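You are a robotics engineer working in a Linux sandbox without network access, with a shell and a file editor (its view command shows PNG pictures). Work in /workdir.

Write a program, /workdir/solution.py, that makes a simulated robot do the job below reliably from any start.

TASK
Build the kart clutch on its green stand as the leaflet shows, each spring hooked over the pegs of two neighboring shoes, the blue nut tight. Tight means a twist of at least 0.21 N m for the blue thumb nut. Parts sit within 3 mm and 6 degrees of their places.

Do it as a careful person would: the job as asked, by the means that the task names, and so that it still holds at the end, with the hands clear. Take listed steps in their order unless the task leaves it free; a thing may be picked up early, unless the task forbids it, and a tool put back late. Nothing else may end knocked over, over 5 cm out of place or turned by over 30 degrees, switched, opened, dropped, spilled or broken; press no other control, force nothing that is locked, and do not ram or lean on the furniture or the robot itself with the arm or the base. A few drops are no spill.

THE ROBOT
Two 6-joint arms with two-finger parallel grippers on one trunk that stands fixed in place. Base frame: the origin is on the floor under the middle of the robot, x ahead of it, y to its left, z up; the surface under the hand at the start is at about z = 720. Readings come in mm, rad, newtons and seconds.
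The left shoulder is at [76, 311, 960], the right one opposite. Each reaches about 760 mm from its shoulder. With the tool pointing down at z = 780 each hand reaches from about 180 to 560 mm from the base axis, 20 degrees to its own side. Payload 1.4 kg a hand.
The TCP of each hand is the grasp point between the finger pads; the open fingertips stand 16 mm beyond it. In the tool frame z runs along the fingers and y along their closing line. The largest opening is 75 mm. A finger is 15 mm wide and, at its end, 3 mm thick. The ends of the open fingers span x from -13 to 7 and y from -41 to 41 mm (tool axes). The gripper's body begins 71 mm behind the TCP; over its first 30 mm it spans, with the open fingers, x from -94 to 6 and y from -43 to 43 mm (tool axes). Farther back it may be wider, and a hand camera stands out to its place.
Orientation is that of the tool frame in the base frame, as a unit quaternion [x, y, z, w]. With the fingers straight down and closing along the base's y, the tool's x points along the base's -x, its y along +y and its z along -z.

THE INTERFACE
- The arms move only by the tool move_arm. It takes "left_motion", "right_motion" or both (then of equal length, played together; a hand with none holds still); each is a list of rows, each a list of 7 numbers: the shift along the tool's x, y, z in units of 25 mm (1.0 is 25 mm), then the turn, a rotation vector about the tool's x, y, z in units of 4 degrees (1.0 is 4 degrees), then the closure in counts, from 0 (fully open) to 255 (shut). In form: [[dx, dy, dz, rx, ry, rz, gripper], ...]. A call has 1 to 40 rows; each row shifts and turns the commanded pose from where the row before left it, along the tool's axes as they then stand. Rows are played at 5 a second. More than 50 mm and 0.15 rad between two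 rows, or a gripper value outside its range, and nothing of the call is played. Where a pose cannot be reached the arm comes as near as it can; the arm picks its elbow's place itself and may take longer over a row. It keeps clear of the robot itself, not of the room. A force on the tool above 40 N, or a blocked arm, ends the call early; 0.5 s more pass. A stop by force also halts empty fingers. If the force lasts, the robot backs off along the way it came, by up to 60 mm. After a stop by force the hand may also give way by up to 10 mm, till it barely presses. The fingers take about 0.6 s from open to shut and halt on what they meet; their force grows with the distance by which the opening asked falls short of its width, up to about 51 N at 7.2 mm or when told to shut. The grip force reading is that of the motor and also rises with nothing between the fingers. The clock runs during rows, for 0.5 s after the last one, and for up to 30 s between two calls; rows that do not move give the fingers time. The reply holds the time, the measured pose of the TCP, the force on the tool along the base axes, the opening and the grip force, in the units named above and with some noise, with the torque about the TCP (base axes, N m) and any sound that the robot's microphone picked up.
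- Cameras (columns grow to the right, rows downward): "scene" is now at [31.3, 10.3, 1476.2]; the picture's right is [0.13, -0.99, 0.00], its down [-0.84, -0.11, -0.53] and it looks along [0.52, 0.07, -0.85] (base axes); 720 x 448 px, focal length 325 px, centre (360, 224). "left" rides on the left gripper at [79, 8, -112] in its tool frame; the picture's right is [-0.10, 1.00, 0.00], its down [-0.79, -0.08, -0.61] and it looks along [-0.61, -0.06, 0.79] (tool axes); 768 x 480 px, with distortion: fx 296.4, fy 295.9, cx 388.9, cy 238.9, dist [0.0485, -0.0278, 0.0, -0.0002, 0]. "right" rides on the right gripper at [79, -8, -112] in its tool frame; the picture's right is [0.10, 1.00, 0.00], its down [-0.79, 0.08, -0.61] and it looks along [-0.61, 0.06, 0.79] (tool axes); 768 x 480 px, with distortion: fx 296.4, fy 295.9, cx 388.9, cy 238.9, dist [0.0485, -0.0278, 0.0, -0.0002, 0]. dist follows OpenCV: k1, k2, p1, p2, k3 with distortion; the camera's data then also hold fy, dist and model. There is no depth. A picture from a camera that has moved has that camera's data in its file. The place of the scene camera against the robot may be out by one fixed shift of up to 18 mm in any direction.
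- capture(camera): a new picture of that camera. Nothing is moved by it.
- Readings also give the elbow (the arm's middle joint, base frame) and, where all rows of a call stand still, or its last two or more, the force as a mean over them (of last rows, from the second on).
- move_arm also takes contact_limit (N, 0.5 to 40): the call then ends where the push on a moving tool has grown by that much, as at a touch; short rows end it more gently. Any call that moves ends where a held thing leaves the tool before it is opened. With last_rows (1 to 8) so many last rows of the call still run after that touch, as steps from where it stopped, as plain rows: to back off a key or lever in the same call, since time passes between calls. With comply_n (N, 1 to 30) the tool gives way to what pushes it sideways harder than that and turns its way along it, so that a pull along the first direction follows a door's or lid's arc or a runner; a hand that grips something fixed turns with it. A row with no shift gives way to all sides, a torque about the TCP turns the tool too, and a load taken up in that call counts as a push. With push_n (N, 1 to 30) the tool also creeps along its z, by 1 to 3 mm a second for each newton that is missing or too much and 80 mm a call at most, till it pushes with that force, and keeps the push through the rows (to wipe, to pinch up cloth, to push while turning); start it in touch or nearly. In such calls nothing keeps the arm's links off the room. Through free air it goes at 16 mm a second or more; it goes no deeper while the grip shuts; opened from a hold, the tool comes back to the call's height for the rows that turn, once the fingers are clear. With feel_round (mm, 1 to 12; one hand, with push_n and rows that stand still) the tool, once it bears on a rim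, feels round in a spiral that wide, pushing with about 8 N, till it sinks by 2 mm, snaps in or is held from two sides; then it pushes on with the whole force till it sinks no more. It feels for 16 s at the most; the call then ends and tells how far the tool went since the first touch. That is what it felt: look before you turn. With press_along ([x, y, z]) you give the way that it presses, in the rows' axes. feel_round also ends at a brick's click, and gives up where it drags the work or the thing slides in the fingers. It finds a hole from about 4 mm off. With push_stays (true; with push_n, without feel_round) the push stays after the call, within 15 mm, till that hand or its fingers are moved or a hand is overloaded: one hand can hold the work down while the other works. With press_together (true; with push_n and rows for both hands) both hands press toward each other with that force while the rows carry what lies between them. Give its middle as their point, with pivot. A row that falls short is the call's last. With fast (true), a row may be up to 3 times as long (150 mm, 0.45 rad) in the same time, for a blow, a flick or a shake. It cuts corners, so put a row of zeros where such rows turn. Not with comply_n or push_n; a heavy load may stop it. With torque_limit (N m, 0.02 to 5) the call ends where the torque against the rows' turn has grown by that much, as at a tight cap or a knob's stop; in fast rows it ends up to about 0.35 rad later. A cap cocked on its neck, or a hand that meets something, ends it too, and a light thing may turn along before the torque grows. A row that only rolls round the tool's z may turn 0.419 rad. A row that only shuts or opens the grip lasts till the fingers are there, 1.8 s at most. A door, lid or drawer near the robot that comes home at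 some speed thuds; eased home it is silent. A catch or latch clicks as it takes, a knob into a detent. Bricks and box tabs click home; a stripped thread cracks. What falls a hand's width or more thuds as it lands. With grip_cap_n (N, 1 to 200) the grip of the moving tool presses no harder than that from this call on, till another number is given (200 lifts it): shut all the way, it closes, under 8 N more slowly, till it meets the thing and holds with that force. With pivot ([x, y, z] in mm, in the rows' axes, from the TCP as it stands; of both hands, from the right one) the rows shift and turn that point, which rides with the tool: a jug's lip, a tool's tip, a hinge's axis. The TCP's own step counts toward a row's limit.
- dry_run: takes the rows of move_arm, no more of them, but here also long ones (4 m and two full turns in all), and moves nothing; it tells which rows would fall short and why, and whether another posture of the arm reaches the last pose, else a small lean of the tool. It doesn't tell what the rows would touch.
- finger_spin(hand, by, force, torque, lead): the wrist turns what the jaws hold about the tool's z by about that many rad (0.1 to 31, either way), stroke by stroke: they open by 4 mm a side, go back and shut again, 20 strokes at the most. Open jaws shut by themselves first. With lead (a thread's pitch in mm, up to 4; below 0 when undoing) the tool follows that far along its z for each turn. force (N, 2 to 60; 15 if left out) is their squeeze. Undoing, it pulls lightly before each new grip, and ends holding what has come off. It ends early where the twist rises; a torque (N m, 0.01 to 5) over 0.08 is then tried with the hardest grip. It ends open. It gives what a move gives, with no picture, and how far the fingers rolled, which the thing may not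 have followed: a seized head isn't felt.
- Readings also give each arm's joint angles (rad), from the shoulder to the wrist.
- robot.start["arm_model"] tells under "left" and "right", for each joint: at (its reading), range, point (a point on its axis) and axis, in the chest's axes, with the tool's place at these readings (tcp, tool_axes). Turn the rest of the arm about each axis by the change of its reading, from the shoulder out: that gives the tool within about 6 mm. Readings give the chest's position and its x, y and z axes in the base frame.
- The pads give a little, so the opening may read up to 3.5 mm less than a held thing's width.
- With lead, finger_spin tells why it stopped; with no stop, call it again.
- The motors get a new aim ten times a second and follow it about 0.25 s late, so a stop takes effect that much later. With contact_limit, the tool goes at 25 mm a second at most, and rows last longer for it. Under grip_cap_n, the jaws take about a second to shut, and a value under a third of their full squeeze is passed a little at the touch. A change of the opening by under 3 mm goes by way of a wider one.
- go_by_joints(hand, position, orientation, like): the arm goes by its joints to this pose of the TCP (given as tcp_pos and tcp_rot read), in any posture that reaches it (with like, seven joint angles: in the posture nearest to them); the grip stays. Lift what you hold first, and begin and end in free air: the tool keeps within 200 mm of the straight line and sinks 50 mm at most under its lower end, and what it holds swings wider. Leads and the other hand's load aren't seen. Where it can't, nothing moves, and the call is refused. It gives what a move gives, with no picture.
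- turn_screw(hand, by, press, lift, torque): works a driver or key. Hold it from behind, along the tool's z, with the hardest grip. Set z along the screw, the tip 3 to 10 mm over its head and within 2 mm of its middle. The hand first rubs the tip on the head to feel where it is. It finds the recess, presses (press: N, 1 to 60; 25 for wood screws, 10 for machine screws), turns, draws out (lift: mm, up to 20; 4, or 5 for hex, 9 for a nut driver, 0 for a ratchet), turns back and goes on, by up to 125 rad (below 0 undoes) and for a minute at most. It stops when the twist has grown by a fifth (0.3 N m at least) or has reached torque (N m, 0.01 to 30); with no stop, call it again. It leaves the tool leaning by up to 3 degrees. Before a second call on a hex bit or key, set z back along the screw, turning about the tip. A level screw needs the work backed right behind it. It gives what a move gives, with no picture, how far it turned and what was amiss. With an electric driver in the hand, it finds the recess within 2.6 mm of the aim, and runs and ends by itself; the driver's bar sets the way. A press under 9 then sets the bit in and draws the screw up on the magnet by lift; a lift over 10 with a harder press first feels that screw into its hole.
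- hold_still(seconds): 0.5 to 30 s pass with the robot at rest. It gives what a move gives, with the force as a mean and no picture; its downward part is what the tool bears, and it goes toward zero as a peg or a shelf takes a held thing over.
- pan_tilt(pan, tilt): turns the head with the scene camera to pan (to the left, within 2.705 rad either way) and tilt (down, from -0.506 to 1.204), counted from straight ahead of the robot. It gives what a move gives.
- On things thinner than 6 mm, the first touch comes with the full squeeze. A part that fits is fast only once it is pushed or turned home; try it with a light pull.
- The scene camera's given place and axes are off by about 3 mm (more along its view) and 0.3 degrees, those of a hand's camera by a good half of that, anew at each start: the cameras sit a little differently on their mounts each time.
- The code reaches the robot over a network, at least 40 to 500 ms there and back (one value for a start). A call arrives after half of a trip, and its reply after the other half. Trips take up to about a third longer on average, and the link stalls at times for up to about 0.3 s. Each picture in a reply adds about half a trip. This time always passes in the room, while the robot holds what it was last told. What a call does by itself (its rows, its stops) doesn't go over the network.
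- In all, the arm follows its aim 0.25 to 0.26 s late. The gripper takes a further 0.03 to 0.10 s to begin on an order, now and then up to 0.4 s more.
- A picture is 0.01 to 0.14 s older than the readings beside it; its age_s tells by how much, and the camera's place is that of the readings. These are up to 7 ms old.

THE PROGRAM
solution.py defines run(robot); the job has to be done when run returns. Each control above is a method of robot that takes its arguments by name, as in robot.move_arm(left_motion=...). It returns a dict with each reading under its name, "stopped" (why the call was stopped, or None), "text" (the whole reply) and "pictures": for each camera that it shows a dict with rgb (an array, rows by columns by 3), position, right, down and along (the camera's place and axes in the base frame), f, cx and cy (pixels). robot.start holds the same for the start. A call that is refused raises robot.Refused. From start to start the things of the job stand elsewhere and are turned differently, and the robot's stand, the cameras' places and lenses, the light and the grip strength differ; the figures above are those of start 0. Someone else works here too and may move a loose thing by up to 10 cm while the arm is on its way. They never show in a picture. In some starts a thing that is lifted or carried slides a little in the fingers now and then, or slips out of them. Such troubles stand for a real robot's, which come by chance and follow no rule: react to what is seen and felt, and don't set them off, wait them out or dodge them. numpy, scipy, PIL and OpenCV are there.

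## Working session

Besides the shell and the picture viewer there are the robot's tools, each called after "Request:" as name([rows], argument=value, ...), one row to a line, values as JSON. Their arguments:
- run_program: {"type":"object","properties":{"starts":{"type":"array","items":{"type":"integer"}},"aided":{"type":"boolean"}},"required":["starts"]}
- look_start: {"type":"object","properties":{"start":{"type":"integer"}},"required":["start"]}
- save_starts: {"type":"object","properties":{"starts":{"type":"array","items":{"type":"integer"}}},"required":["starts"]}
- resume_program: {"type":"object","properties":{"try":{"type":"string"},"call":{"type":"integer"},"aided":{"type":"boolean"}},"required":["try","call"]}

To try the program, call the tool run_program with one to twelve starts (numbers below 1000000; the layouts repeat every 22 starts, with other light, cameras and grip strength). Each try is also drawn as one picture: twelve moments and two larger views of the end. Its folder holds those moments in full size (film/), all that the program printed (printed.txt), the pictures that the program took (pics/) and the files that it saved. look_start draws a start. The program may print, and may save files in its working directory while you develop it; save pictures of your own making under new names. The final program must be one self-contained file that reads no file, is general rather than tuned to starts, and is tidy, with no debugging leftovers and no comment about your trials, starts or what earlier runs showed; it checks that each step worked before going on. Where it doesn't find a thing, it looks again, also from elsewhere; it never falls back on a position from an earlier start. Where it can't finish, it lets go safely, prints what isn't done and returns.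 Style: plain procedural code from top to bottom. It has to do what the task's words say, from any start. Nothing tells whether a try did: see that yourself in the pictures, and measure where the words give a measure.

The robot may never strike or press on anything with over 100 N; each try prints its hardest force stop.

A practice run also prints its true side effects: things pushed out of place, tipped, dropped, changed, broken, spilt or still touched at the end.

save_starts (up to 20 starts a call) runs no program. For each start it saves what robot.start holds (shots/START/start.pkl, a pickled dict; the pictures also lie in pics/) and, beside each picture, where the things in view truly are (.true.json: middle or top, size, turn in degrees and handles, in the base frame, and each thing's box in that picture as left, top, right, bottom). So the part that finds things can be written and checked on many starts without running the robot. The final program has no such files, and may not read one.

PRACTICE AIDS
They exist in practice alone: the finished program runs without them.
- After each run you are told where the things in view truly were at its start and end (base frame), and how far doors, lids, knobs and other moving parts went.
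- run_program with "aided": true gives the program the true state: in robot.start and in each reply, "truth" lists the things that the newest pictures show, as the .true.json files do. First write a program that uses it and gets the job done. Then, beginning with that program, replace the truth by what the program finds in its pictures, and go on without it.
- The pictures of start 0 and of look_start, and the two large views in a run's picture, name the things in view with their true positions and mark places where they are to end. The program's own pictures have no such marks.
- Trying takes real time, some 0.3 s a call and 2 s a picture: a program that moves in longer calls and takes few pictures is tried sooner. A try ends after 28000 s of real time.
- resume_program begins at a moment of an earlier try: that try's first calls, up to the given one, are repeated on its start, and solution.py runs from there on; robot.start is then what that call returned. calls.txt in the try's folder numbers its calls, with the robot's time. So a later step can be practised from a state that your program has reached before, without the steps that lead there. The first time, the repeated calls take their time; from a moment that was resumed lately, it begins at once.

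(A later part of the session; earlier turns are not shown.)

```bash
cd /workdir; python3 lg.py 017_start3,017_start4,017_start6,017_start7 | cut -c1-200; grep -E "nut|stroke|nip|tighten|STOP|HEARD|SETB" runs/017_start4/log.txt | sed 's/\["[lr][a-z]* joints allow[^"]*",\?//' | cut -c1-200 | head -90
```

```text
== 017_start3

163 washer r29.4 t24 g(1.2,-1.2,-0.4) h0.74(0.4,0.1,0.1) M0 p3 z-1.1 S0.73(0.1,-0.3,-0.5)
227 nut l31.8 t12 g(0.6,-0.5,-0.1) h0.79(0.3,0.0,-0.2) M0
     253 strokes -300.0 119.99999999999999
     345 STOP left stopped in row 3 (left hand): the torque grew by the amount asked; the commanded pose is now the measured one ["left joints allow a turn
     391 STOP left stopped in row 3 (left hand): the torque grew by the amount asked; the commanded pose is now the measured one ["left joints allow a turn
     439 STOP left stopped in row 5 (left hand): the torque grew by the amount asked; the commanded pose is now the measured one ["left joints allow a turn
     512 STOP left stopped in row 4 (left hand): the torque grew by the amount asked; the commanded pose is now the measured one ["left joints allow a turn
     622 STOP left stopped in row 3 (left hand): the torque grew by the amount asked; the commanded pose is now the measured one ["left joints allow a turn
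     692 STOP left stopped in row 4 (left hand): the torque grew by the amount asked; the commanded pose is now the measured one ["left joints allow a turn
     742 STOP left stopped in row 7 (left hand): the torque grew by the amount asked; the commanded pose is now the measured one ["left joints allow a turn
     792 STOP left stopped in row 5 (left hand): the torque grew by the amount asked; the commanded pose is now the measured one ["left joints allow a turn
     886 STOP left stopped in row 10 (left hand): the torque grew by the amount asked; the commanded pose is now the measured one ["left joints allow a tur
     916 STOP left stopped in row 4 (left hand): the torque grew by the amount asked; the commanded pose is now the measured one ["left joints allow a turn
     945 STOP left stopped in row 4 (left hand): the torque grew by the amount asked; the commanded pose is now the measured one ["left joints allow a turn
     974 STOP left stopped in row 5 (left hand): the torque grew by the amount asked; the commanded pose is now the measured one ["left joints allow a turn
     998 SETBACK the nut is not tight on its seat
     1012 STOP left stopped in row 6 (left hand): the torque grew by the amount asked; the commanded pose is now the measured one ["left joints allow a tur
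     1040 STOP left stopped in row 3 (left hand): the torque grew by the amount asked; the commanded pose is now the measured one ["left joints allow a tur
     1068 STOP left stopped in row 7 (left hand): the torque grew by the amount asked; the commanded pose is now the measured one ["left joints allow a tur
     1098 STOP left stopped in row 7 (left hand): the torque grew by the amount asked; the commanded pose is now the measured one ["left joints allow a tur
     1126 STOP left stopped in row 3 (left hand): the torque grew by the amount asked; the commanded pose is now the measured one ["left joints allow a tur
     1193 STOP left stopped in row 3 (left hand): the torque grew by the amount asked; the commanded pose is now the measured one ["left joints allow a tur
     1220 STOP left stopped in row 3 (left hand): the torque grew by the amount asked; the commanded pose is now the measured one ["left joints allow a tur
     1248 STOP left stopped in row 3 (left hand): the torque grew by the amount asked; the commanded pose is now the measured one ["left joints allow a tur
     1276 STOP left stopped in row 8 (left hand): the torque grew by the amount asked; the commanded pose is now the measured one ["left joints allow a tur
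     1305 STOP left stopped in row 2 (left hand): the torque grew by the amount asked; the commanded pose is now the measured one ["left joints allow a tur
     1333 STOP left stopped in row 3 (left hand): the torque grew by the amount asked; the commanded pose is now the measured one ["left joints allow a tur
     1360 STOP left stopped in row 3 (left hand): the torque grew by the amount asked; the commanded pose is now the measured one ["left joints allow a tur
     1388 STOP left stopped in row 3 (left hand): the torque grew by the amount asked; the commanded pose is now the measured one ["left joints allow a tur
     1415 STOP left stopped in row 3 (left hand): the torque grew by the amount asked; the commanded pose is now the measured one ["left joints allow a tur
     1442 STOP left stopped in row 3 (left hand): the torque grew by the amount asked; the commanded pose is now the measured one ["left joints allow a tur
     1470 STOP left stopped in row 3 (left hand): the torque grew by the amount asked; the commanded pose is now the measured one ["left joints allow a tur
     1498 STOP left stopped in row 3 (left hand): the torque grew by the amount asked; the commanded pose is now the measured one ["left joints allow a tur
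     1526 STOP left stopped in row 3 (left hand): the torque grew by the amount asked; the commanded pose is now the measured one ["left joints allow a tur
     1553 STOP left stopped in row 3 (left hand): the torque grew by the amount asked; the commanded pose is now the measured one ["left joints allow a tur
     1581 STOP left stopped in row 3 (left hand): the torque grew by the amount asked; the commanded pose is now the measured one ["left joints allow a tur
     1609 STOP left stopped in row 3 (left hand): the torque grew by the amount asked; the commanded pose is now the measured one ["left joints allow a tur
     1656 STOP left stopped in row 3 (left hand): the torque grew by the amount asked; the commanded pose is now the measured one ["left joints allow a tur
     1684 STOP left stopped in row 3 (left hand): the torque grew by the amount asked; the commanded pose is now the measured one ["left joints allow a tur
     1712 STOP left stopped in row 3 (left hand): the torque grew by the amount asked; the commanded pose is now the measured one ["left joints allow a tur
     1740 STOP left stopped in row 3 (left hand): the torque grew by the amount asked; the commanded pose is now the measured one ["left joints allow a tur
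     1769 STOP left stopped in row 3 (left hand): the torque grew by the amount asked; the commanded pose is now the measured one ["left joints allow a tur
     1796 STOP left stopped in row 3 (left hand): the torque grew by the amount asked; the commanded pose is now the measured one ["left joints allow a tur
     1820 SETBACK the nut is not tight on its seat
     1833 STOP left stopped in row 3 (left hand): the torque grew by the amount asked; the commanded pose is now the measured one ["left joints allow a tur
     1861 STOP left stopped in row 3 (left hand): the torque grew by the amount asked; the commanded pose is now the measured one ["left joints allow a tur
     1889 STOP left stopped in row 3 (left hand): the torque grew by the amount asked; the commanded pose is now the measured one ["left joints allow a tur
     1918 STOP left stopped in row 3 (left hand): the torque grew by the amount asked; the commanded pose is now the measured one ["left joints allow a tur
     1945 STOP left stopped in row 3 (left hand): the torque grew by the amount asked; the commanded pose is now the measured one ["left joints allow a tur
     1973 STOP left stopped in row 3 (left hand): the torque grew by the amount asked; the commanded pose is now the measured one ["left joints allow a tur
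     2000 STOP left stopped in row 3 (left hand): the torque grew by the amount asked; the commanded pose is now the measured one ["left joints allow a tur
     2029 STOP left stopped in row 4 (left hand): the torque grew by the amount asked; the commanded pose is now the measured one ["left joints allow a tur
     2056 STOP left stopped in row 3 (left hand): the torque grew by the amount asked; the commanded pose is now the measured one ["left joints allow a tur
     2084 STOP left stopped in row 2 (left hand): the torque grew by the amount asked; the commanded pose is now the measured one ["left joints allow a tur
     2111 STOP left stopped in row 3 (left hand): the torque grew by the amount asked; the commanded pose is now the measured one ["left joints allow a tur
     2138 STOP left stopped in row 3 (left hand): the torque grew by the amount asked; the commanded pose is now the measured one ["left joints allow a tur
     2168 STOP left stopped in row 9 (left hand): the torque grew by the amount asked; the commanded pose is now the measured one ["left joints allow a tur
     2197 STOP left stopped in row 4 (left hand): the torque grew by the amount asked; the commanded pose is now the measured one ["left joints allow a tur
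     2224 STOP left stopped in row 4 (left hand): the torque grew by the amount asked; the commanded pose is now the measured one ["left joints allow a tur
     2251 STOP left stopped in row 3 (left hand): the torque grew by the amount asked; the commanded pose is now the measured one ["left joints allow a tur
     2279 STOP left stopped in row 3 (left hand): the torque grew by the amount asked; the commanded pose is now the measured one ["left joints allow a tur
     2306 STOP left stopped in row 3 (left hand): the torque grew by the amount asked; the commanded pose is now the measured one ["left joints allow a tur
     2334 STOP left stopped in row 3 (left hand): the torque grew by the amount asked; the commanded pose is now the measured one ["left joints allow a tur
     2361 STOP left stopped in row 3 (left hand): the torque grew by the amount asked; the commanded pose is now the measured one ["left joints allow a tur
     2388 STOP left stopped in row 3 (left hand): the torque grew by the amount asked; the commanded pose is now the measured one ["left joints allow a tur
     2416 STOP left stopped in row 3 (left hand): the torque grew by the amount asked; the commanded pose is now the measured one ["left joints allow a tur
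     2446 STOP left stopped in row 9 (left hand): the torque grew by the amount asked; the commanded pose is now the measured one ["left joints allow a tur
     2474 STOP left stopped in row 3 (left hand): the torque grew by the amount asked; the commanded pose is now the measured one ["left joints allow a tur
     2502 STOP left stopped in row 3 (left hand): the torque grew by the amount asked; the commanded pose is now the measured one ["left joints allow a tur
     2529 STOP left stopped in row 3 (left hand): the torque grew by the amount asked; the commanded pose is now the measured one ["left joints allow a tur
     2557 STOP left stopped in row 4 (left hand): the torque grew by the amount asked; the commanded pose is now the measured one ["left joints allow a tur
     2585 STOP left stopped in row 3 (left hand): the torque grew by the amount asked; the commanded pose is now the measured one ["left joints allow a tur
     2613 STOP left stopped in row 3 (left hand): the torque grew by the amount asked; the commanded pose is now the measured one ["left joints allow a tur
     2637 SETBACK the nut is not tight on its seat
== 017_start4

145 washer r29.4 t12 g(1.1,1.1,0.9) h0.77(-0.4,-0.0,-0.0) M0 p2 z-0.2 S0.69(-1.3,-1.4,1.9) S0.79(-0.1,0.1,1.6)
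196 nut l31.8 t24 g(1.5,-0.2,-0.1) h0.78(0.2,0.1,0.1) M0
     222 strokes -225.0 119.99999999999999
     235 STOP left stopped in row 4 (left hand): the torque grew by the amount asked; the commanded pose is now the measured one ["left joints allow a turn
     266 STOP right stopped in row 3 (right hand): the torque grew by the amount asked; the commanded pose is now the measured one ["right joints allow a t
     296 STOP right stopped in row 16 (right hand): the torque grew by the amount asked; the commanded pose is now the measured one ["right joints allow a 
     404 STOP right stopped in row 3 (right hand): the torque grew by the amount asked; the commanded pose is now the measured one ["right joints allow a t
     504 STOP right stopped in row 3 (right hand): the torque grew by the amount asked; the commanded pose is now the measured one ["right joints allow a t
     567 STOP right stopped in row 3 (right hand): the torque grew by the amount asked; the commanded pose is now the measured one ["right joints allow a t
     709 STOP right stopped in row 4 (right hand): the torque grew by the amount asked; the commanded pose is now the measured one ["right joints allow a t
     778 STOP right stopped in row 11 (right hand): the torque grew by the amount asked; the commanded pose is now the measured one ["right joints allow a 
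     804 STOP right stopped in row 3 (right hand): the torque grew by the amount asked; the commanded pose is now the measured one ["right joints allow a t
     827 STOP right stopped in row 3 (right hand): the torque grew by the amount asked; the commanded pose is now the measured one ["right joints allow a t
     851 STOP right stopped in row 3 (right hand): the torque grew by the amount asked; the commanded pose is now the measured one ["right joints allow a t
     874 STOP right stopped in row 3 (right hand): the torque grew by the amount asked; the commanded pose is now the measured one ["right joints allow a t
     895 SETBACK the nut is not tight on its seat
     911 STOP right stopped in row 22 (right hand): the held thing left the tool; the commanded pose is now the measured one ["right joints allow a turn ab
     938 STOP right stopped in row 3 (right hand): the torque grew by the amount asked; the commanded pose is now the measured one ["right joints allow a t
     962 STOP right stopped in row 3 (right hand): the torque grew by the amount asked; the commanded pose is now the measured one ["right joints allow a t
     986 STOP right stopped in row 3 (right hand): the torque grew by the amount asked; the commanded pose is now the measured one ["right joints allow a t
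     1010 STOP right stopped in row 4 (right hand): the torque grew by the amount asked; the commanded pose is now the measured one ["right joints allow a 
     1034 STOP right stopped in row 4 (right hand): the torque grew by the amount asked; the commanded pose is now the measured one ["right joints allow a 
     1058 STOP right stopped in row 5 (right hand): the torque grew by the amount asked; the commanded pose is now the measured one ["right joints allow a 
     1083 STOP right stopped in row 5 (right hand): the torque grew by the amount asked; the commanded pose is now the measured one ["right joints allow a 
     1108 STOP right stopped in row 5 (right hand): the torque grew by the amount asked; the commanded pose is now the measured one ["right joints allow a 
     1133 STOP right stopped in row 5 (right hand): the torque grew by the amount asked; the commanded pose is now the measured one ["right joints allow a 
     1157 STOP right stopped in row 6 (right hand): the torque grew by the amount asked; the commanded pose is now the measured one ["right joints allow a 
     1182 STOP right stopped in row 5 (right hand): the torque grew by the amount asked; the commanded pose is now the measured one ["right joints allow a 
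< truncated lines 108-263 >
...ured one ["left joints allow a tur
     1393 STOP left stopped in row 3 (left hand): the torque grew by the amount asked; the commanded pose is now the measured one ["left joints allow a tur
     1422 STOP left stopped in row 3 (left hand): the torque grew by the amount asked; the commanded pose is now the measured one ["left joints allow a tur
     1454 STOP left stopped in row 13 (left hand): the torque grew by the amount asked; the commanded pose is now the measured one ["left joints allow a tu
     1486 STOP left stopped in row 8 (left hand): the torque grew by the amount asked; the commanded pose is now the measured one ["left joints allow a tur
     1516 STOP left stopped in row 3 (left hand): the torque grew by the amount asked; the commanded pose is now the measured one ["left joints allow a tur
     1544 STOP left stopped in row 3 (left hand): the torque grew by the amount asked; the commanded pose is now the measured one ["left joints allow a tur
     1573 STOP left stopped in row 3 (left hand): the torque grew by the amount asked; the commanded pose is now the measured one ["left joints allow a tur
     1602 STOP left stopped in row 7 (left hand): the torque grew by the amount asked; the commanded pose is now the measured one ["left joints allow a tur
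     1631 STOP left stopped in row 4 (left hand): the torque grew by the amount asked; the commanded pose is now the measured one ["left joints allow a tur
     1661 STOP left stopped in row 8 (left hand): the torque grew by the amount asked; the commanded pose is now the measured one ["left joints allow a tur
     1692 STOP left stopped in row 7 (left hand): the torque grew by the amount asked; the commanded pose is now the measured one ["left joints allow a tur
     1722 STOP left stopped in row 3 (left hand): the torque grew by the amount asked; the commanded pose is now the measured one ["left joints allow a tur
     1751 STOP left stopped in row 3 (left hand): the torque grew by the amount asked; the commanded pose is now the measured one ["left joints allow a tur
     1780 STOP left stopped in row 3 (left hand): the torque grew by the amount asked; the commanded pose is now the measured one ["left joints allow a tur
     1809 STOP left stopped in row 3 (left hand): the torque grew by the amount asked; the commanded pose is now the measured one ["left joints allow a tur
     1840 STOP left stopped in row 7 (left hand): the torque grew by the amount asked; the commanded pose is now the measured one ["left joints allow a tur
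     1870 STOP left stopped in row 3 (left hand): the torque grew by the amount asked; the commanded pose is now the measured one ["left joints allow a tur
     1894 SETBACK the nut is not tight on its seat
     1909 STOP left stopped in row 7 (left hand): the torque grew by the amount asked; the commanded pose is now the measured one ["left joints allow a tur
     1938 STOP left stopped in row 3 (left hand): the torque grew by the amount asked; the commanded pose is now the measured one ["left joints allow a tur
     1968 STOP left stopped in row 3 (left hand): the torque grew by the amount asked; the commanded pose is now the measured one ["left joints allow a tur
     1998 STOP left stopped in row 7 (left hand): the torque grew by the amount asked; the commanded pose is now the measured one ["left joints allow a tur
     2028 STOP left stopped in row 3 (left hand): the torque grew by the amount asked; the commanded pose is now the measured one ["left joints allow a tur
     2057 STOP left stopped in row 3 (left hand): the torque grew by the amount asked; the commanded pose is now the measured one ["left joints allow a tur
     2086 STOP left stopped in row 3 (left hand): the torque grew by the amount asked; the commanded pose is now the measured one ["left joints allow a tur
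     2115 STOP left stopped in row 3 (left hand): the torque grew by the amount asked; the commanded pose is now the measured one ["left joints allow a tur
     2144 STOP left stopped in row 3 (left hand): the torque grew by the amount asked; the commanded pose is now the measured one ["left joints allow a tur
     2173 STOP left stopped in row 3 (left hand): the torque grew by the amount asked; the commanded pose is now the measured one ["left joints allow a tur
     2202 STOP left stopped in row 3 (left hand): the torque grew by the amount asked; the commanded pose is now the measured one ["left joints allow a tur
     2235 STOP left stopped in row 17 (left hand): the held thing left the tool; the commanded pose is now the measured one ["left joints allow a turn abou
     2268 STOP left stopped in row 6 (left hand): the torque grew by the amount asked; the commanded pose is now the measured one ["left joints allow a tur
     2298 STOP left stopped in row 6 (left hand): the torque grew by the amount asked; the commanded pose is now the measured one ["left joints allow a tur
     2327 STOP left stopped in row 3 (left hand): the torque grew by the amount asked; the commanded pose is now the measured one ["left joints allow a tur
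     2357 STOP left stopped in row 6 (left hand): the torque grew by the amount asked; the commanded pose is now the measured one ["left joints allow a tur
     2387 STOP left stopped in row 6 (left hand): the torque grew by the amount asked; the commanded pose is now the measured one ["left joints allow a tur
     2416 STOP left stopped in row 3 (left hand): the torque grew by the amount asked; the commanded pose is now the measured one ["left joints allow a tur
     2444 STOP left stopped in row 3 (left hand): the torque grew by the amount asked; the commanded pose is now the measured one ["left joints allow a tur
     2478 STOP left stopped in row 17 (left hand): the torque grew by the amount asked; the commanded pose is now the measured one ["left joints allow a tu
     2511 STOP left stopped in row 7 (left hand): the torque grew by the amount asked; the commanded pose is now the measured one ["left joints allow a tur
     2540 STOP left stopped in row 4 (left hand): the torque grew by the amount asked; the commanded pose is now the measured one ["left joints allow a tur
     2569 STOP left stopped in row 3 (left hand): the torque grew by the amount asked; the commanded pose is now the measured one ["left joints allow a tur
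     2599 STOP left stopped in row 7 (left hand): the torque grew by the amount asked; the commanded pose is now the measured one ["left joints allow a tur
     2632 STOP left stopped in row 13 (left hand): the torque grew by the amount asked; the commanded pose is now the measured one ["left joints allow a tu
     2665 STOP left stopped in row 7 (left hand): the torque grew by the amount asked; the commanded pose is now the measured one ["left joints allow a tur
     2696 STOP left stopped in row 7 (left hand): the torque grew by the amount asked; the commanded pose is now the measured one ["left joints allow a tur
     2727 STOP left stopped in row 7 (left hand): the torque grew by the amount asked; the commanded pose is now the measured one ["left joints allow a tur
     2756 STOP left stopped in row 3 (left hand): the torque grew by the amount asked; the commanded pose is now the measured one ["left joints allow a tur
     2781 SETBACK the nut is not tight on its seat
 196 # 72 nut
 196 pick nut [337.71 262.61 719.98] left w 31.8 tilt 24 way -15 cost 0.8
 222 # 83 nut
 222 mount nut 0 cost 0.1 psi -46
 222 strokes -225.0 119.99999999999999
 235 STOP left stopped in row 4 (left hand): the torque grew by the amount asked; the commanded pose is now the measured one  'stopped in row 4 (left hand): the torque grew by the amount asked; the co
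 238   nut [-2.14  1.25  8.57] low 8.5 pulled [ 0.64 -0.43 11.52]
 242 tighten right -150.18049741074338 -165.0 119.99999999999999
 266 STOP right stopped in row 3 (right hand): the torque grew by the amount asked; the commanded pose is now the measured one  'stopped in row 3 (right hand): the torque grew by the amount asked; the
 266   stroke False [0.02, -0.16, -0.13] [  0.52   0.89 -11.58] 31.1 ['stopped in row 3 (right hand): the torque grew by the amount asked; the commanded pose is now the measured one']
 268   nip went 0.0080 [0.08, -0.03, 0.14] [ 4.45  2.05 14.34] 30.6 []
 270   nip went 0.0070 [0.07, -0.04, 0.14] [ 4.73  1.99 14.26] 30.6 []
 271   nip went 0.0086 [0.07, -0.07, 0.16] [ 4.67  1.75 14.3 ] 30.6 []
 273   nip went 0.0098 [0.09, -0.04, 0.13] [ 4.73  1.48 14.11] 30.6 []
 274   nip went 0.0082 [0.06, -0.06, 0.11] [ 4.76  1.53 14.06] 30.6 []
 276   nip went 0.0090 [0.08, -0.02, 0.13] [ 4.85  1.28 13.72] 30.6 []
 277   nip went 0.0077 [0.03, -0.05, 0.12] [ 4.62  1.17 13.37] 30.6 []
 278   nip went 0.0038 [0.08, -0.1, 0.12] [ 4.95  1.13 13.21] 30.6 []
 280   nip went 0.0016 [0.1, -0.08, 0.11] [ 4.91  1.11 13.31] 30.6 []
 281   nip went 0.0003 [0.09, -0.05, 0.12] [ 4.95  1.14 13.31] 30.5 []
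 296 STOP right stopped in row 16 (right hand): the torque grew by the amount asked; the commanded pose is now the measured one  'stopped in row 16 (right hand): the torque grew by the amount asked; t
 296   stroke False [0.02, 0.08, -0.14] [ 0.78  2.83 -3.21] 31.2 ['stopped in row 16 (right hand): the torque grew by the amount asked; the commanded pose is now the measured one']
 299   nip went 0.0137 [0.05, -0.05, 0.14] [ 1.56 -0.53 20.61] 30.6 []
 300   nip went 0.0058 [0.01, -0.02, 0.15] [ 1.31 -0.46 20.83] 30.6 []
 302   nip went 0.0074 [0.04, 0.02, 0.17] [ 1.36 -0.49 20.92] 30.6 []
 303   nip went 0.0076 [0.06, -0.02, 0.14] [ 1.3  -0.54 20.94] 30.6 []
 305   nip went 0.0097 [0.04, 0.03, 0.13] [ 1.19 -0.49 21.08] 30.6 []
 306   nip went 0.0090 [0.02, -0.01, 0.16] [ 1.24 -0.51 21.19] 30.6 []
 308   nip went 0.0087 [-0.02, 0.03, 0.15] [ 1.23 -0.63 21.25] 30.6 []
 309   nip went 0.0089 [-0.02, 0.03, 0.12] [ 1.12 -0.51 21.47] 30.6 []
 310   nip went 0.0082 [-0.06, 0.02, 0.15] [ 1.13 -0.49 21.48] 30.6 []
 312   nip went 0.0113 [-0.02, 0.08, 0.15] [ 1.04 -0.54 21.38] 30.6 []
 332   stroke True [0.19, 0.01, 0.14] [ 2.76  3.27 -6.09] 31.4 []
 351   stroke True [0.17, 0.03, 0.15] [ 2.13  1.05 -4.92] 31.2 []
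 372   stroke True [0.14, -0.02, 0.11] [ 1.94  0.84 -3.28] 31.7 []
 392   stroke True [0.09, 0.01, 0.11] [ 2.37  1.86 -4.79] 31.6 []
 404 STOP right stopped in row 3 (right hand): the torque grew by the amount asked; the commanded pose is now the measured one  'stopped in row 3 (right hand): the torque grew by the amount asked; the
 404   stroke False [-0.03, 0.08, -0.09] [-0.59 -0.75  0.52] 31.3 ['stopped in row 3 (right hand): the torque grew by the amount asked; the commanded pose is now the measured one']
 406   nip went 0.0074 [0.02, 0.06, 0.1] [ 2.7   0.48 25.24] 30.2 []
 408   nip went 0.0084 [0.01, 0.07, 0.11] [ 2.38  0.36 25.37] 30.2 []
 409   nip went 0.0057 [0.07, -0.08, 0.14] [ 2.49 -0.23 25.1 ] 30.2 []
 410   nip went 0.0079 [0.04, -0.01, 0.13] [ 2.57  0.36 25.27] 30.2 []
 412   nip went 0.0038 [0.02, -0.07, 0.1] [ 2.38  0.02 25.28] 30.2 []
 413   nip went 0.0067 [0.07, -0.05, 0.12] [ 2.72  0.21 25.17] 30.2 []
 415   nip went 0.0036 [0.06, -0.08, 0.13] [ 2.58  0.04 25.39] 30.2 []
 416   nip went 0.0061 [0.16, -0.13, 0.11] [ 2.5   0.14 25.59] 30.2 []
 418   nip went 0.0023 [0.07, -0.15, 0.14] [ 2.43 -0.19 25.17] 30.2 []
 419   nip went 0.0045 [0.09, -0.12, 0.16] [ 2.58  0.27 25.46] 30.2 []
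 436   stroke True [0.04, 0.05, 0.13] [ 2.94  1.86 -3.18] 31.0 []
 452   stroke True [0.08, 0.04, 0.15] [ 2.66  3.25 -2.24] 30.9 []
 470   stroke True [-0.02, 0.06, 0.15] [ 2.33  1.39 -4.59] 31.0 []
 492   stroke True [0.09, 0.07, 0.14] [ 2.54  2.14 -1.2 ] 30.9 []
 504 STOP right stopped in row 3 (right hand): the torque grew by the amount asked; the commanded pose is now the measured one  'stopped in row 3 (right hand): the torque grew by the amount asked; the
 504   stroke False [0.02, -0.1, -0.1] [-0.42 -0.42 -0.4 ] 30.8 ['stopped in row 3 (right hand): the torque grew by the amount asked; the commanded pose is now the measured one']
 506   nip went 0.0052 [0.05, 0.04, 0.13] [ 2.48  0.83 25.58] 30.5 []
 508   nip went 0.0070 [0.14, 0.02, 0.14] [ 2.48  0.98 25.72] 30.5 []
 509   nip went 0.0075 [0.17, 0.08, 0.12] [ 2.24 -0.12 25.25] 30.5 []
 511   nip went 0.0107 [0.09, 0.05, 0.09] [ 2.68  0.48 25.51] 30.2 []
 512   nip went 0.0059 [0.1, -0.01, 0.1] [ 2.54  0.13 25.27] 30.2 []
 514   nip went 0.0066 [0.09, -0.01, 0.12] [ 2.64  0.57 25.62] 30.2 []
 515   nip went 0.0044 [0.06, -0.06, 0.11] [ 2.33  0.25 25.3 ] 30.2 []
 516   nip went 0.0060 [0.11, -0.08, 0.12] [ 2.75  0.72 25.31] 30.2 []
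 518   nip went 0.0015 [0.09, -0.1, 0.14] [ 3.03  0.24 24.84] 30.2 []
 519   nip went 0.0073 [0.09, -0.07, 0.15] [ 2.68  0.61 25.24] 30.2 []
 537   stroke True [0.14, 0.01, 0.19] [ 2.39  1.73 -4.27] 30.8 []
 555   stroke True [0.04, 0.03, 0.13] [ 2.67  3.2  -2.38] 30.5 []
 567 STOP right stopped in row 3 (right hand): the torque grew by the amount asked; the commanded pose is now the measured one  'stopped in row 3 (right hand): the torque grew by the amount asked; the
 567   stroke False [0.01, 0.05, -0.14] [-2.36 -1.11  1.06] 30.4 ['stopped in row 3 (right hand): the torque grew by the amount asked; the commanded pose is now the measured one']
 570   nip went 0.0140 [0.11, -0.06, 0.09] [ 0.82  0.05 25.71] 29.9 []
 571   nip went 0.0120 [0.09, -0.06, 0.1] [ 0.35 -0.08 25.76] 29.9 []
 573   nip went 0.0073 [0.1, -0.18, 0.16] [ 0.13 -0.64 25.47] 29.9 []
 574   nip went 0.0214 [0.02, 0.04, 0.12] [ 0.42 -0.03 25.75] 29.9 []
 576   nip went 0.0070 [0.08, -0.24, 0.13] [ 0.09 -0.44 25.54] 29.9 []
 577   nip went 0.0128 [0.09, 0.03, 0.11] [ 0.58  0.03 26.03] 29.9 []
 578   nip went 0.0071 [0.05, -0.03, 0.14] [ 0.78 -0.09 25.59] 29.9 []
 580   nip went 0.0141 [0.03, -0.04, 0.15] [ 0.57  0.37 25.79] 29.9 []
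 581   nip went 0.0062 [0.08, -0.22, 0.09] [ 0.67 -0.09 25.76] 29.9 []
 583   nip went 0.0088 [0.05, -0.05, 0.14] [ 0.71  0.2  25.84] 29.9 []
 599   stroke True [-0.03, 0.04, 0.11] [ 2.83  3.21 -4.19] 31.5 []
 618   stroke True [0.19, -0.01, 0.17] [ 2.38  1.28 -5.66] 31.1 []
 638   stroke True [0.14, 0.03, 0.17] [ 2.89  3.55 -3.27] 30.4 []
 657   stroke True [0.11, -0.02, 0.12] [ 2.11  0.99 -1.75] 30.7 []
 677   stroke True [0.2, 0.09, 0.16] [ 2.34  1.14 -0.34] 30.3 []
 697   stroke True [0.09, 0.09, 0.12] [ 1.89  1.01 -3.6 ] 30.3 []
 709 STOP right stopped in row 4 (right hand): the torque grew by the amount asked; the commanded pose is now the measured one  'stopped in row 4 (right hand): the torque grew by the amount asked; the
 709   stroke False [0.01, 0.07, -0.11] [-0.04 -0.71 -0.2 ] 30.5 ['stopped in row 4 (right hand): the torque grew by the amount asked; the commanded pose is now the measured one']
 711   nip went 0.0022 [0.01, 0.14, 0.17] [ 3.32  1.57 25.78] 29.9 []
 713   nip went -0.0008 [-0.05, 0.07, 0.09] [ 3.3   1.02 25.31] 29.9 []
 714   nip went 0.0017 [0.04, 0.08, 0.08] [ 3.33  1.18 25.4 ] 29.9 []
 716   nip went 0.0003 [-0.02, 0.13, 0.09] [ 3.5   0.81 25.07] 29.9 []
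```

```bash
cd /workdir && python3 - <<'EOF'
import re,numpy as np
nums=lambda s:[float(x) for x in re.findall(r'-?\d+\.\d*(?:e-?\d+)?|-?\d+',s)]
for r in (3,4,6,7):
    out=[];nips=[]
    for l in open(f'runs/017_start{r}/log.txt'):
        w=l.split()
        if len(w)<2: continue
        x=nums(l)[1:]
        if w[1]!='nip' and nips:
            n=np.array(nips);out.append('(n %.0f|%.0f q%.2f)'%(n[0,0]*1e3,n[-3:,0].mean()*1e3,n[-3:,1].mean()));nips=[]
        if w[1]=='stroke': out.append(('T' if w[2]=='True' else 'f')+'%.2f z%.0f'%(x[2],x[5]))
        elif w[1]=='nip': nips.append([x[0],x[3]])
        elif w[1] in('nut','tighten','HEARD','SETBACK'): out.append('\n'+l.strip()[:110]+'\n')
    print('==',r,' '.join(out)[:2300])
EOF
sed -i "s/cur+=(' p%d'%n if n else '')+'\\\\n     '+l.strip()\[:150\]/cur+=(' p%d'%n if n else '')+'\\\\n     '+l.strip().split('; the comm')[0][:110]/" lg.py
```

```text
== 3 
279   nut [-3.37  1.01  9.58] low 7.4 pulled [-1.07 -1.33  9.22]
 
285 tighten left -116.59077437124824 -239.99999999999997 119.99999999999999
 T0.08 z-3 T0.12 z-1 f-0.10 z-1 (n 16|10 q0.11) T0.10 z-2 f-0.12 z-1 (n 12|12 q0.09) T0.13 z-1 f-0.10 z2 (n 20|15 q0.09) T0.10 z-3 T0.10 z-3 f-0.10 z1 (n 25|23 q0.11) T0.08 z-1 T0.11 z-0 T0.14 z-1 T0.09 z-0 f-0.15 z-0 (n 6|4 q0.09) T0.10 z-1 T0.11 z-0 f-0.11 z-0 (n 14|11 q0.12) T0.08 z-1 f-0.11 z1 (n 14|16 q0.09) T0.12 z-2 f-0.09 z1 (n 15|11 q0.11) T0.08 z-3 T0.11 z-1 T0.12 z-1 f-0.20 z1 (n 1|1 q0.08) f-0.16 z-2 (n 3|4 q0.17) f-0.13 z-2 (n 3|3 q0.18) f-0.13 z1 (n 7|5 q0.23) 
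998 SETBACK the nut is not tight on its seat
 
998 tighten left -118.93249755833986 -239.99999999999997 119.99999999999999
 f-0.18 z-6 (n 2|2 q0.22) f-0.18 z-1 (n 2|-0 q0.10) f-0.12 z0 (n 2|1 q0.18) f-0.10 z-1 (n 2|-0 q0.15) f-0.17 z-2 (n 1|-0 q0.08) T0.23 z-3 (n 6|4 q0.32) f-0.17 z-3 (n 2|0 q0.21) f-0.12 z1 (n 1|2 q0.23) f-0.11 z0 (n 1|0 q0.26) f-0.10 z1 (n 1|0 q0.14) f-0.11 z1 (n 5|2 q0.31) f-0.06 z1 (n 2|2 q0.26) f-0.15 z-2 (n 2|-0 q0.19) f-0.15 z-2 (n 1|0 q0.24) f-0.17 z1 (n 2|0 q0.24) f-0.10 z4 (n 1|0 q0.21) f-0.11 z0 (n 1|0 q0.19) f-0.17 z-3 (n 2|-0 q0.22) f-0.20 z-2 (n 1|-0 q0.16) f-0.11 z-2 (n 1|0 q0.21) f-0.08 z1 (n 2|0 q0.21) f-0.09 z-3 (n 1|0 q0.25) T0.12 z-3 f-0.10 z-0 (n 2|0 q0.18) f-0.16 z0 (n 2|0 q0.21) f-0.09 z-3 (n 1|0 q0.18) f-0.16 z2 (n 1|1 q0.27) f-0.15 z0 (n 1|0 q0.23) f-0.13 z-2 (n 1|0 q0.16) 
1820 SETBACK the nut is not tight on its seat
 
1820 tighten left -119.0550769048877 -239.99999999999997 119.99999999999999
 f-0.14 z-2 (n 0|0 q0.20) f-0.11 z-3 (n 2|0 q0.18) f-0.13 z2 (n 1|-0 q0.18) f-0.12 z0 (n 2|0 q0.21) f-0.21 z-1 (n 0|0 q0.21) f-0.18 z-1 (n 1|-0 q0.17) f-0.10 z1 (n 1|0 q0.29) f-0.06 z0 (n 0|0 q0.18) f-0.12 z1 (n 2|0 q0.26) f-0.10 z-0 (n 5|1 q0.26) f-0.12 z-2 (n 2|-0 q0.21) f-0.19 z0 (n 1|0 q0.12) f-0.19 z-3 (n 2|-0 q0.19) f-0.04 z0 (n 1|-0 q0.24) f-0.15 z0 (n 0|0 q0.23) f-0.16 z0 (n 2|0 q0.21) f-0.18 z-1 (n 1|-0 q0.13) f-0.18 z-0 (n 2|0 q0.23) f-0.18 z-0 (n 1|0 q0.19) f-0.22 z1 (n 0|0 q0.16) f-0.13 z-0 (n 1|-0 q0.16) f-0.18 z-3 (n 1|0 q0.14) f-0.10 z-2 (n 1|0 q0.15) f-0.20 z0 (n 2|0 q0.22) f-0.18 z-0 (n 2|-0 q0.19) f-0.08 z1 (n 1|-0 q0.15) f-0.09 z1 (n 1|0 q0.15) f-0.14 z0 (n 2|0 q0.14) f-0.17 z-1 (n 2|0 q0.19) 
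263
== 4 
238   nut [-2.14  1.25  8.57] low 8.5 pulled [ 0.64 -0.43 11.52]
 
242 tighten right -150.18049741074338 -165.0 119.99999999999999
 f-0.13 z-12 (n 8|2 q0.12) f-0.14 z-3 (n 14|9 q0.14) T0.14 z-6 T0.15 z-5 T0.11 z-3 T0.11 z-5 f-0.09 z1 (n 7|4 q0.14) T0.13 z-3 T0.15 z-2 T0.15 z-5 T0.14 z-1 f-0.10 z-0 (n 5|5 q0.14) T0.19 z-4 T0.13 z-2 f-0.14 z1 (n 14|10 q0.13) T0.11 z-4 T0.17 z-6 T0.17 z-3 T0.12 z-2 T0.16 z-0 T0.12 z-4 f-0.11 z-0 (n 2|1 q0.12) T0.13 z-4 T0.15 z-5 f-0.10 z-0 (n 3|1 q0.18) f-0.18 z-3 (n 2|4 q0.25) f-0.19 z-3 (n -0|3 q0.25) f-0.21 z-3 (n 2|1 q0.20) f-0.18 z-3 (n 1|2 q0.23) 
895 SETBACK the nut is not tight on its seat
 
895 tighten right -151.72060566052397 -165.0 119.99999999999999
 f-0.11 z4 (n 14|14 q0.11) f-0.17 z-5 (n 4|4 q0.32) f-0.17 z-3 (n 1|1 q0.27) f-0.21 z-3 (n 4|3 q0.34) f-0.18 z-2 (n 2|2 q0.32) f-0.22 z-4 (n 2|2 q0.30) f-0.16 z1 (n 0|0 q0.27) f-0.14 z-5 (n 0|-0 q0.22) f-0.22 z-3 (n 0|1 q0.26) f-0.15 z-2 (n -1|0 q0.27) f-0.15 z-4 (n -0|0 q0.23) f-0.16 z-4 (n -1|0 q0.24) f-0.32 z-5 (n -1|1 q0.11) f-0.19 z-2 (n 1|3 q0.32) f-0.17 z-2 (n 1|0 q0.29) f-0.09 z-2 (n -2|0 q0.27) f-0.17 z-1 (n -2|0 q0.24) f-0.32 z-4 (n -1|0 q0.09) f-0.15 z-3 (n 2|2 q0.37) f-0.33 z-4 (n 0|1 q0.17) f-0.14 z-5 (n -1|0 q0.23) f-0.19 z-4 (n 2|2 q0.33) f-0.25 z-2 (n -1|0 q0.01) f-0.13 z-3 (n 0|0 q0.26) f-0.18 z-3 (n 2|1 q0.32) f-0.17 z-2 (n -1|0 q0.26) f-0.20 z1 (n 1|2 q0.37) f-0.21 z-2 (n -0|1 q0.25) f-0.16 z-4 (n 1|0 q0.29) 
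1621 SETBACK the nut is not tight on its seat
 
1621 tighten right -151.73033124652187 -165.0 119.99999999999999
 f-0.08 z-1 (n -1|0 q0.33) f-0.25 z-3 (n 0|0 q0.20) f-0.12 z-2 (n -1|0 q0.16) f-0.13 z3 (n 4|6 q0.11) f-0.13 z-0 (n -2|0 q0.19) f-0.26 z-5 (n 2|1 q0.28) f-0.09 z3 (n 7|10 q0.10) f-0.10 z-4 (n 4|1 q0.36) f-0.24 z-5 (n 3|1 q0.22) f-0.25 z-1 (n -0|-0 q0.17) f-0.10 z-2 (n 1|0 q0.25) f-0.32 z-3 (n -1|-0 q0.06) f-0.18 z-3 (n -2|-1 q0.23) f-0.15 z-4 (n 0|0 q0.25) f-0.14 z-4 (n -1|0 q0.28) f-0.17 z-1 (n -3|-1 q0.13) f-0.09 z9 (n 16|17 q0.09) f-0.30 z-5 (n -0|0 q0.12) f-0.30 z-5 (n 2|0 q0.04) f-0.28 z-4 (n -0|-0 q0.12) f-0.27 z-4 (n 1|0 q0.10) f-0.27 z-3 (n 3|0 q0.11) f-0.27 z-4 (n 3|-0 q0.22) f-0.10 z-1 (n -0|-0 q0.22) f-0.13 z-3 (n 1|2 q0.38) f-0.24 z0 (n -0|0 q0.10) f-0.16 z-5 (n -0|-0 q0.18) f-0.07 z-2 (n 0|-0 q0.11) f-0.27 z-4 (n -0|0 q0.20
== 6 
239   nut [-2.33  0.92 10.6 ] low 8.4 pulled [-1.1   0.33  9.35]
 
243 tighten left -156.13743498911626 -225.0 119.99999999999999
 T0.07 z0 T0.06 z-1 T0.09 z-2 T0.08 z1 f-0.08 z-1 (n 17|16 q0.11) f-0.01 z2 (n 36|34 q0.10) T0.15 z0 T0.09 z-2 T0.06 z-0 T0.12 z-0 T0.08 z0 f-0.13 z1 (n 9|7 q0.08) T0.12 z-1 f-0.07 z1 (n 12|12 q0.11) T0.11 z-0 T0.13 z-0 T0.10 z-1 T0.09 z-0 T0.10 z-0 T0.11 z0 f-0.14 z1 (n 12|8 q0.23) f-0.06 z1 (n 1|3 q0.20) f-0.15 z0 (n 0|-0 q0.12) f-0.06 z6 (n 25|23 q0.05) f-0.05 z10 (n 16|18 q0.09) f-0.14 z0 (n 2|-0 q0.16) T0.20 z-1 f-0.12 z-0 (n 1|2 q0.20) f-0.05 z-0 (n 6|4 q0.30) 
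913 SETBACK the nut is not tight on its seat
 
913 tighten left -156.23080749146138 -225.0 119.99999999999999
 f-0.12 z1 (n 3|1 q0.21) f-0.18 z1 (n 3|-0 q0.17) f-0.19 z-1 (n 3|2 q0.21) f-0.16 z0 (n 3|-1 q0.16) f-0.05 z1 (n 2|-0 q0.12) f-0.24 z0 (n 2|-0 q0.13) f-0.10 z0 (n 0|-0 q0.14) f-0.07 z0 (n 2|0 q0.22) f-0.25 z-0 (n 0|0 q0.13) f-0.21 z0 (n 2|-0 q0.14) f-0.15 z-1 (n 0|1 q0.17) f-0.19 z0 (n 3|0 q0.19) f-0.15 z0 (n 0|1 q0.18) f-0.16 z-0 (n 2|0 q0.18) f-0.09 z-1 (n 1|0 q0.22) f-0.07 z0 (n 2|0 q0.15) f-0.09 z0 (n -0|0 q0.13) f-0.06 z1 (n 1|0 q0.20) f-0.12 z-2 (n 2|0 q0.21) f-0.05 z1 (n 0|0 q0.16) f-0.05 z0 (n 1|0 q0.22) f-0.18 z0 (n 1|0 q0.22) f-0.18 z0 (n 2|0 q0.18) f-0.18 z1 (n 1|0 q0.20) f-0.10 z-2 (n 1|0 q0.20) f-0.15 z0 (n 1|0 q0.23) f-0.17 z0 (n 1|0 q0.20) f-0.10 z0 (n 2|0 q0.19) f-0.07 z2 (n 1|0 q0.20) 
1612 SETBACK the nut is not tight on its seat
 
1612 tighten left -156.25389321291675 -225.0 119.99999999999999
 f-0.12 z0 (n 0|0 q0.16) f-0.16 z1 (n 1|0 q0.21) f-0.17 z0 (n 3|0 q0.25) f-0.19 z1 (n 1|0 q0.14) f-0.17 z0 (n 1|0 q0.15) f-0.14 z-0 (n 2|0 q0.22) f-0.18 z1 (n 2|0 q0.19) f-0.15 z1 (n 1|0 q0.20) f-0.19 z-0 (n 2|1 q0.21) f-0.18 z-0 (n 1|0 q0.16) f-0.17 z0 (n 1|0 q0.22) f-0.09 z0 (n 2|0 q0.19) f-0.17 z0 (n 1|0 q0.18) f-0.17 z-2 (n 4|0 q0.24) f-0.09 z-1 (n 1|1 q0.24) f-0.08 z-1 (n 2|0 q0.22) f-0.14 z1 (n 2|0 q0.20) f-0.18 z1 (n 0|0 q0.22) f-0.17 z1 (n 0|0 q0.20) f-0.15 z0 (n 2|0 q0.17) f-0.16 z1 (n 2|0 q0.19) f-0.11 z-2 (n 1|0 q0.21) f-0.16 z1 (n 2|0 q0.21) f-0.16 z0 (n 1|0 q0.20) f-0.13 z1 (n 2|0 q0.26) f-0.18 z1 (n 1|-0 q0.17) f-0.08 z0 (n 0|0 q0.15) f-0.12 z-1 (n 1|0 q0.22) f-0.08 z1 (n 1|0 q0.18) 
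2306 SETBACK the nut is not tight on its seat

== 7 
266   nut [0.21 0.47 9.46] low 8.8 pulled [ 0.08 -0.35  9.77]
 
272 tighten left -152.61765419808697 -239.99999999999997 119.99999999999999
 T0.09 z-2 T0.13 z-0 T0.08 z-0 T0.09 z3 f-0.08 z-1 (n 3|4 q0.13) T0.10 z-0 T0.07 z-2 T0.11 z-2 f-0.10 z-0 (n 14|10 q0.10) T0.07 z-0 T0.13 z-2 T0.09 z-3 f-0.11 z-1 (n 15|10 q0.12) T0.12 z0 f-0.11 z-0 (n 12|9 q0.13) T0.13 z-2 T0.13 z-1 T0.11 z-1 T0.13 z4 T0.11 z-1 T0.14 z-4 f-0.15 z-1 (n 7|5 q0.19) f-0.21 z0 (n 4|5 q0.23) f-0.19 z-1 (n 5|5 q0.26) f-0.30 z-1 (n -1|0 q-0.02) f-0.26 z-2 (n 2|0 q0.11) f-0.08 z-0 (n 9|5 q0.30) f-0.20 z-1 (n 2|0 q0.14) f-0.25 z-0 (n -0|0 q0.06) 
1015 SETBACK the nut is not tight on its seat
 
1015 tighten left -152.83343744307956 -239.99999999999997 119.99999999999999
 f-0.17 z1 (n 3|1 q0.19) f-0.26 z-2 (n 0|0 q0.11) f-0.22 z1 (n 2|0 q0.18) f-0.22 z0 (n -1|0 q0.07) f-0.12 z-1 (n 2|-0 q0.14) f-0.14 z-1 (n 3|1 q0.24) f-0.28 z-2 (n -0|0 q0.04) f-0.27 z0 (n -0|0 q0.07) f-0.13 z1 (n 7|4 q0.28) f-0.17 z-0 (n 2|1 q0.22) f-0.09 z4 (n 10|5 q0.08) f-0.13 z1 (n 4|1 q0.28) f-0.26 z-0 (n 1|-0 q0.09) f-0.24 z-2 (n 1|0 q0.08) f-0.18 z1 (n 2|-0 q0.09) f-0.12 z0 (n 1|-0 q0.08) f-0.19 z-1 (n 1|0 q0.10) f-0.23 z-0 (n 1|1 q0.22) f-0.26 z0 (n 2|-0 q0.17) f-0.17 z-1 (n 2|-0 q0.10) f-0.27 z0 (n -0|-0 q0.00) f-0.18 z1 (n 2|0 q0.09) f-0.15 z-1 (n 4|1 q0.20) f-0.28 z-1 (n 1|0 q0.16) f-0.27 z-2 (n 0|0 q0.15) f-0.26 z1 (n 0|0 q0.17) f-0.27 z-1 (n 0|1 q0.12) f-0.16 z-1 (n 2|-0 q0.12) f-0.21 z1 (n -0|0 q0.14) 
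1894 SETBACK the nut is not tight on its seat
 
1894 tighten left -152.73432025685787 -239.99999999999997 119.99999999999999
 f-0.16 z2 (n 2|0 q0.19) f-0.21 z0 (n -0|-0 q0.11) f-0.29 z-3 (n 0|0 q0.17) f-0.13 z-0 (n 1|-0 q0.13) f-0.25 z0 (n 0|-0 q0.14) f-0.21 z1 (n 1|0 q0.17) f-0.25 z1 (n 0|-0 q0.09) f-0.23 z0 (n 1|0 q0.19) f-0.28 z-1 (n 1|0 q0.13) f-0.26 z-0 (n 1|0 q0.10) f-0.24 z-1 (n 1|0 q0.12) f-0.11 z3 (n 8|6 q0.09) f-0.17 z-1 (n 3|2 q0.26) f-0.15 z0 (n 2|2 q0.24) f-0.26 z-3 (n 2|0 q0.16) f-0.16 z0 (n 3|0 q0.22) f-0.15 z-0 (n 3|0 q0.19) f-0.23 z-0 (n 0|0 q0.18) f-0.30 z-3 (n 0|-0 q0.10) f-0.12 z-1 (n 2|0 q0.08) f-0.20 z-0 (n 2|0 q0.08) f-0.26 z-2 (n -0|-0 q0.06) f-0.23 z-1 (n 0|0 q0.10) f-0.14 z1 (n 1|-0 q0.07) f-0.20 z-0 (n 2|-0 q0.08) f-0.19 z0 (n 2|-0 q0.10) f-0.18 z2 (n 2|0 q0.11) f-0.20 z-1 (n 1|0 q0.15) f-0.24
```

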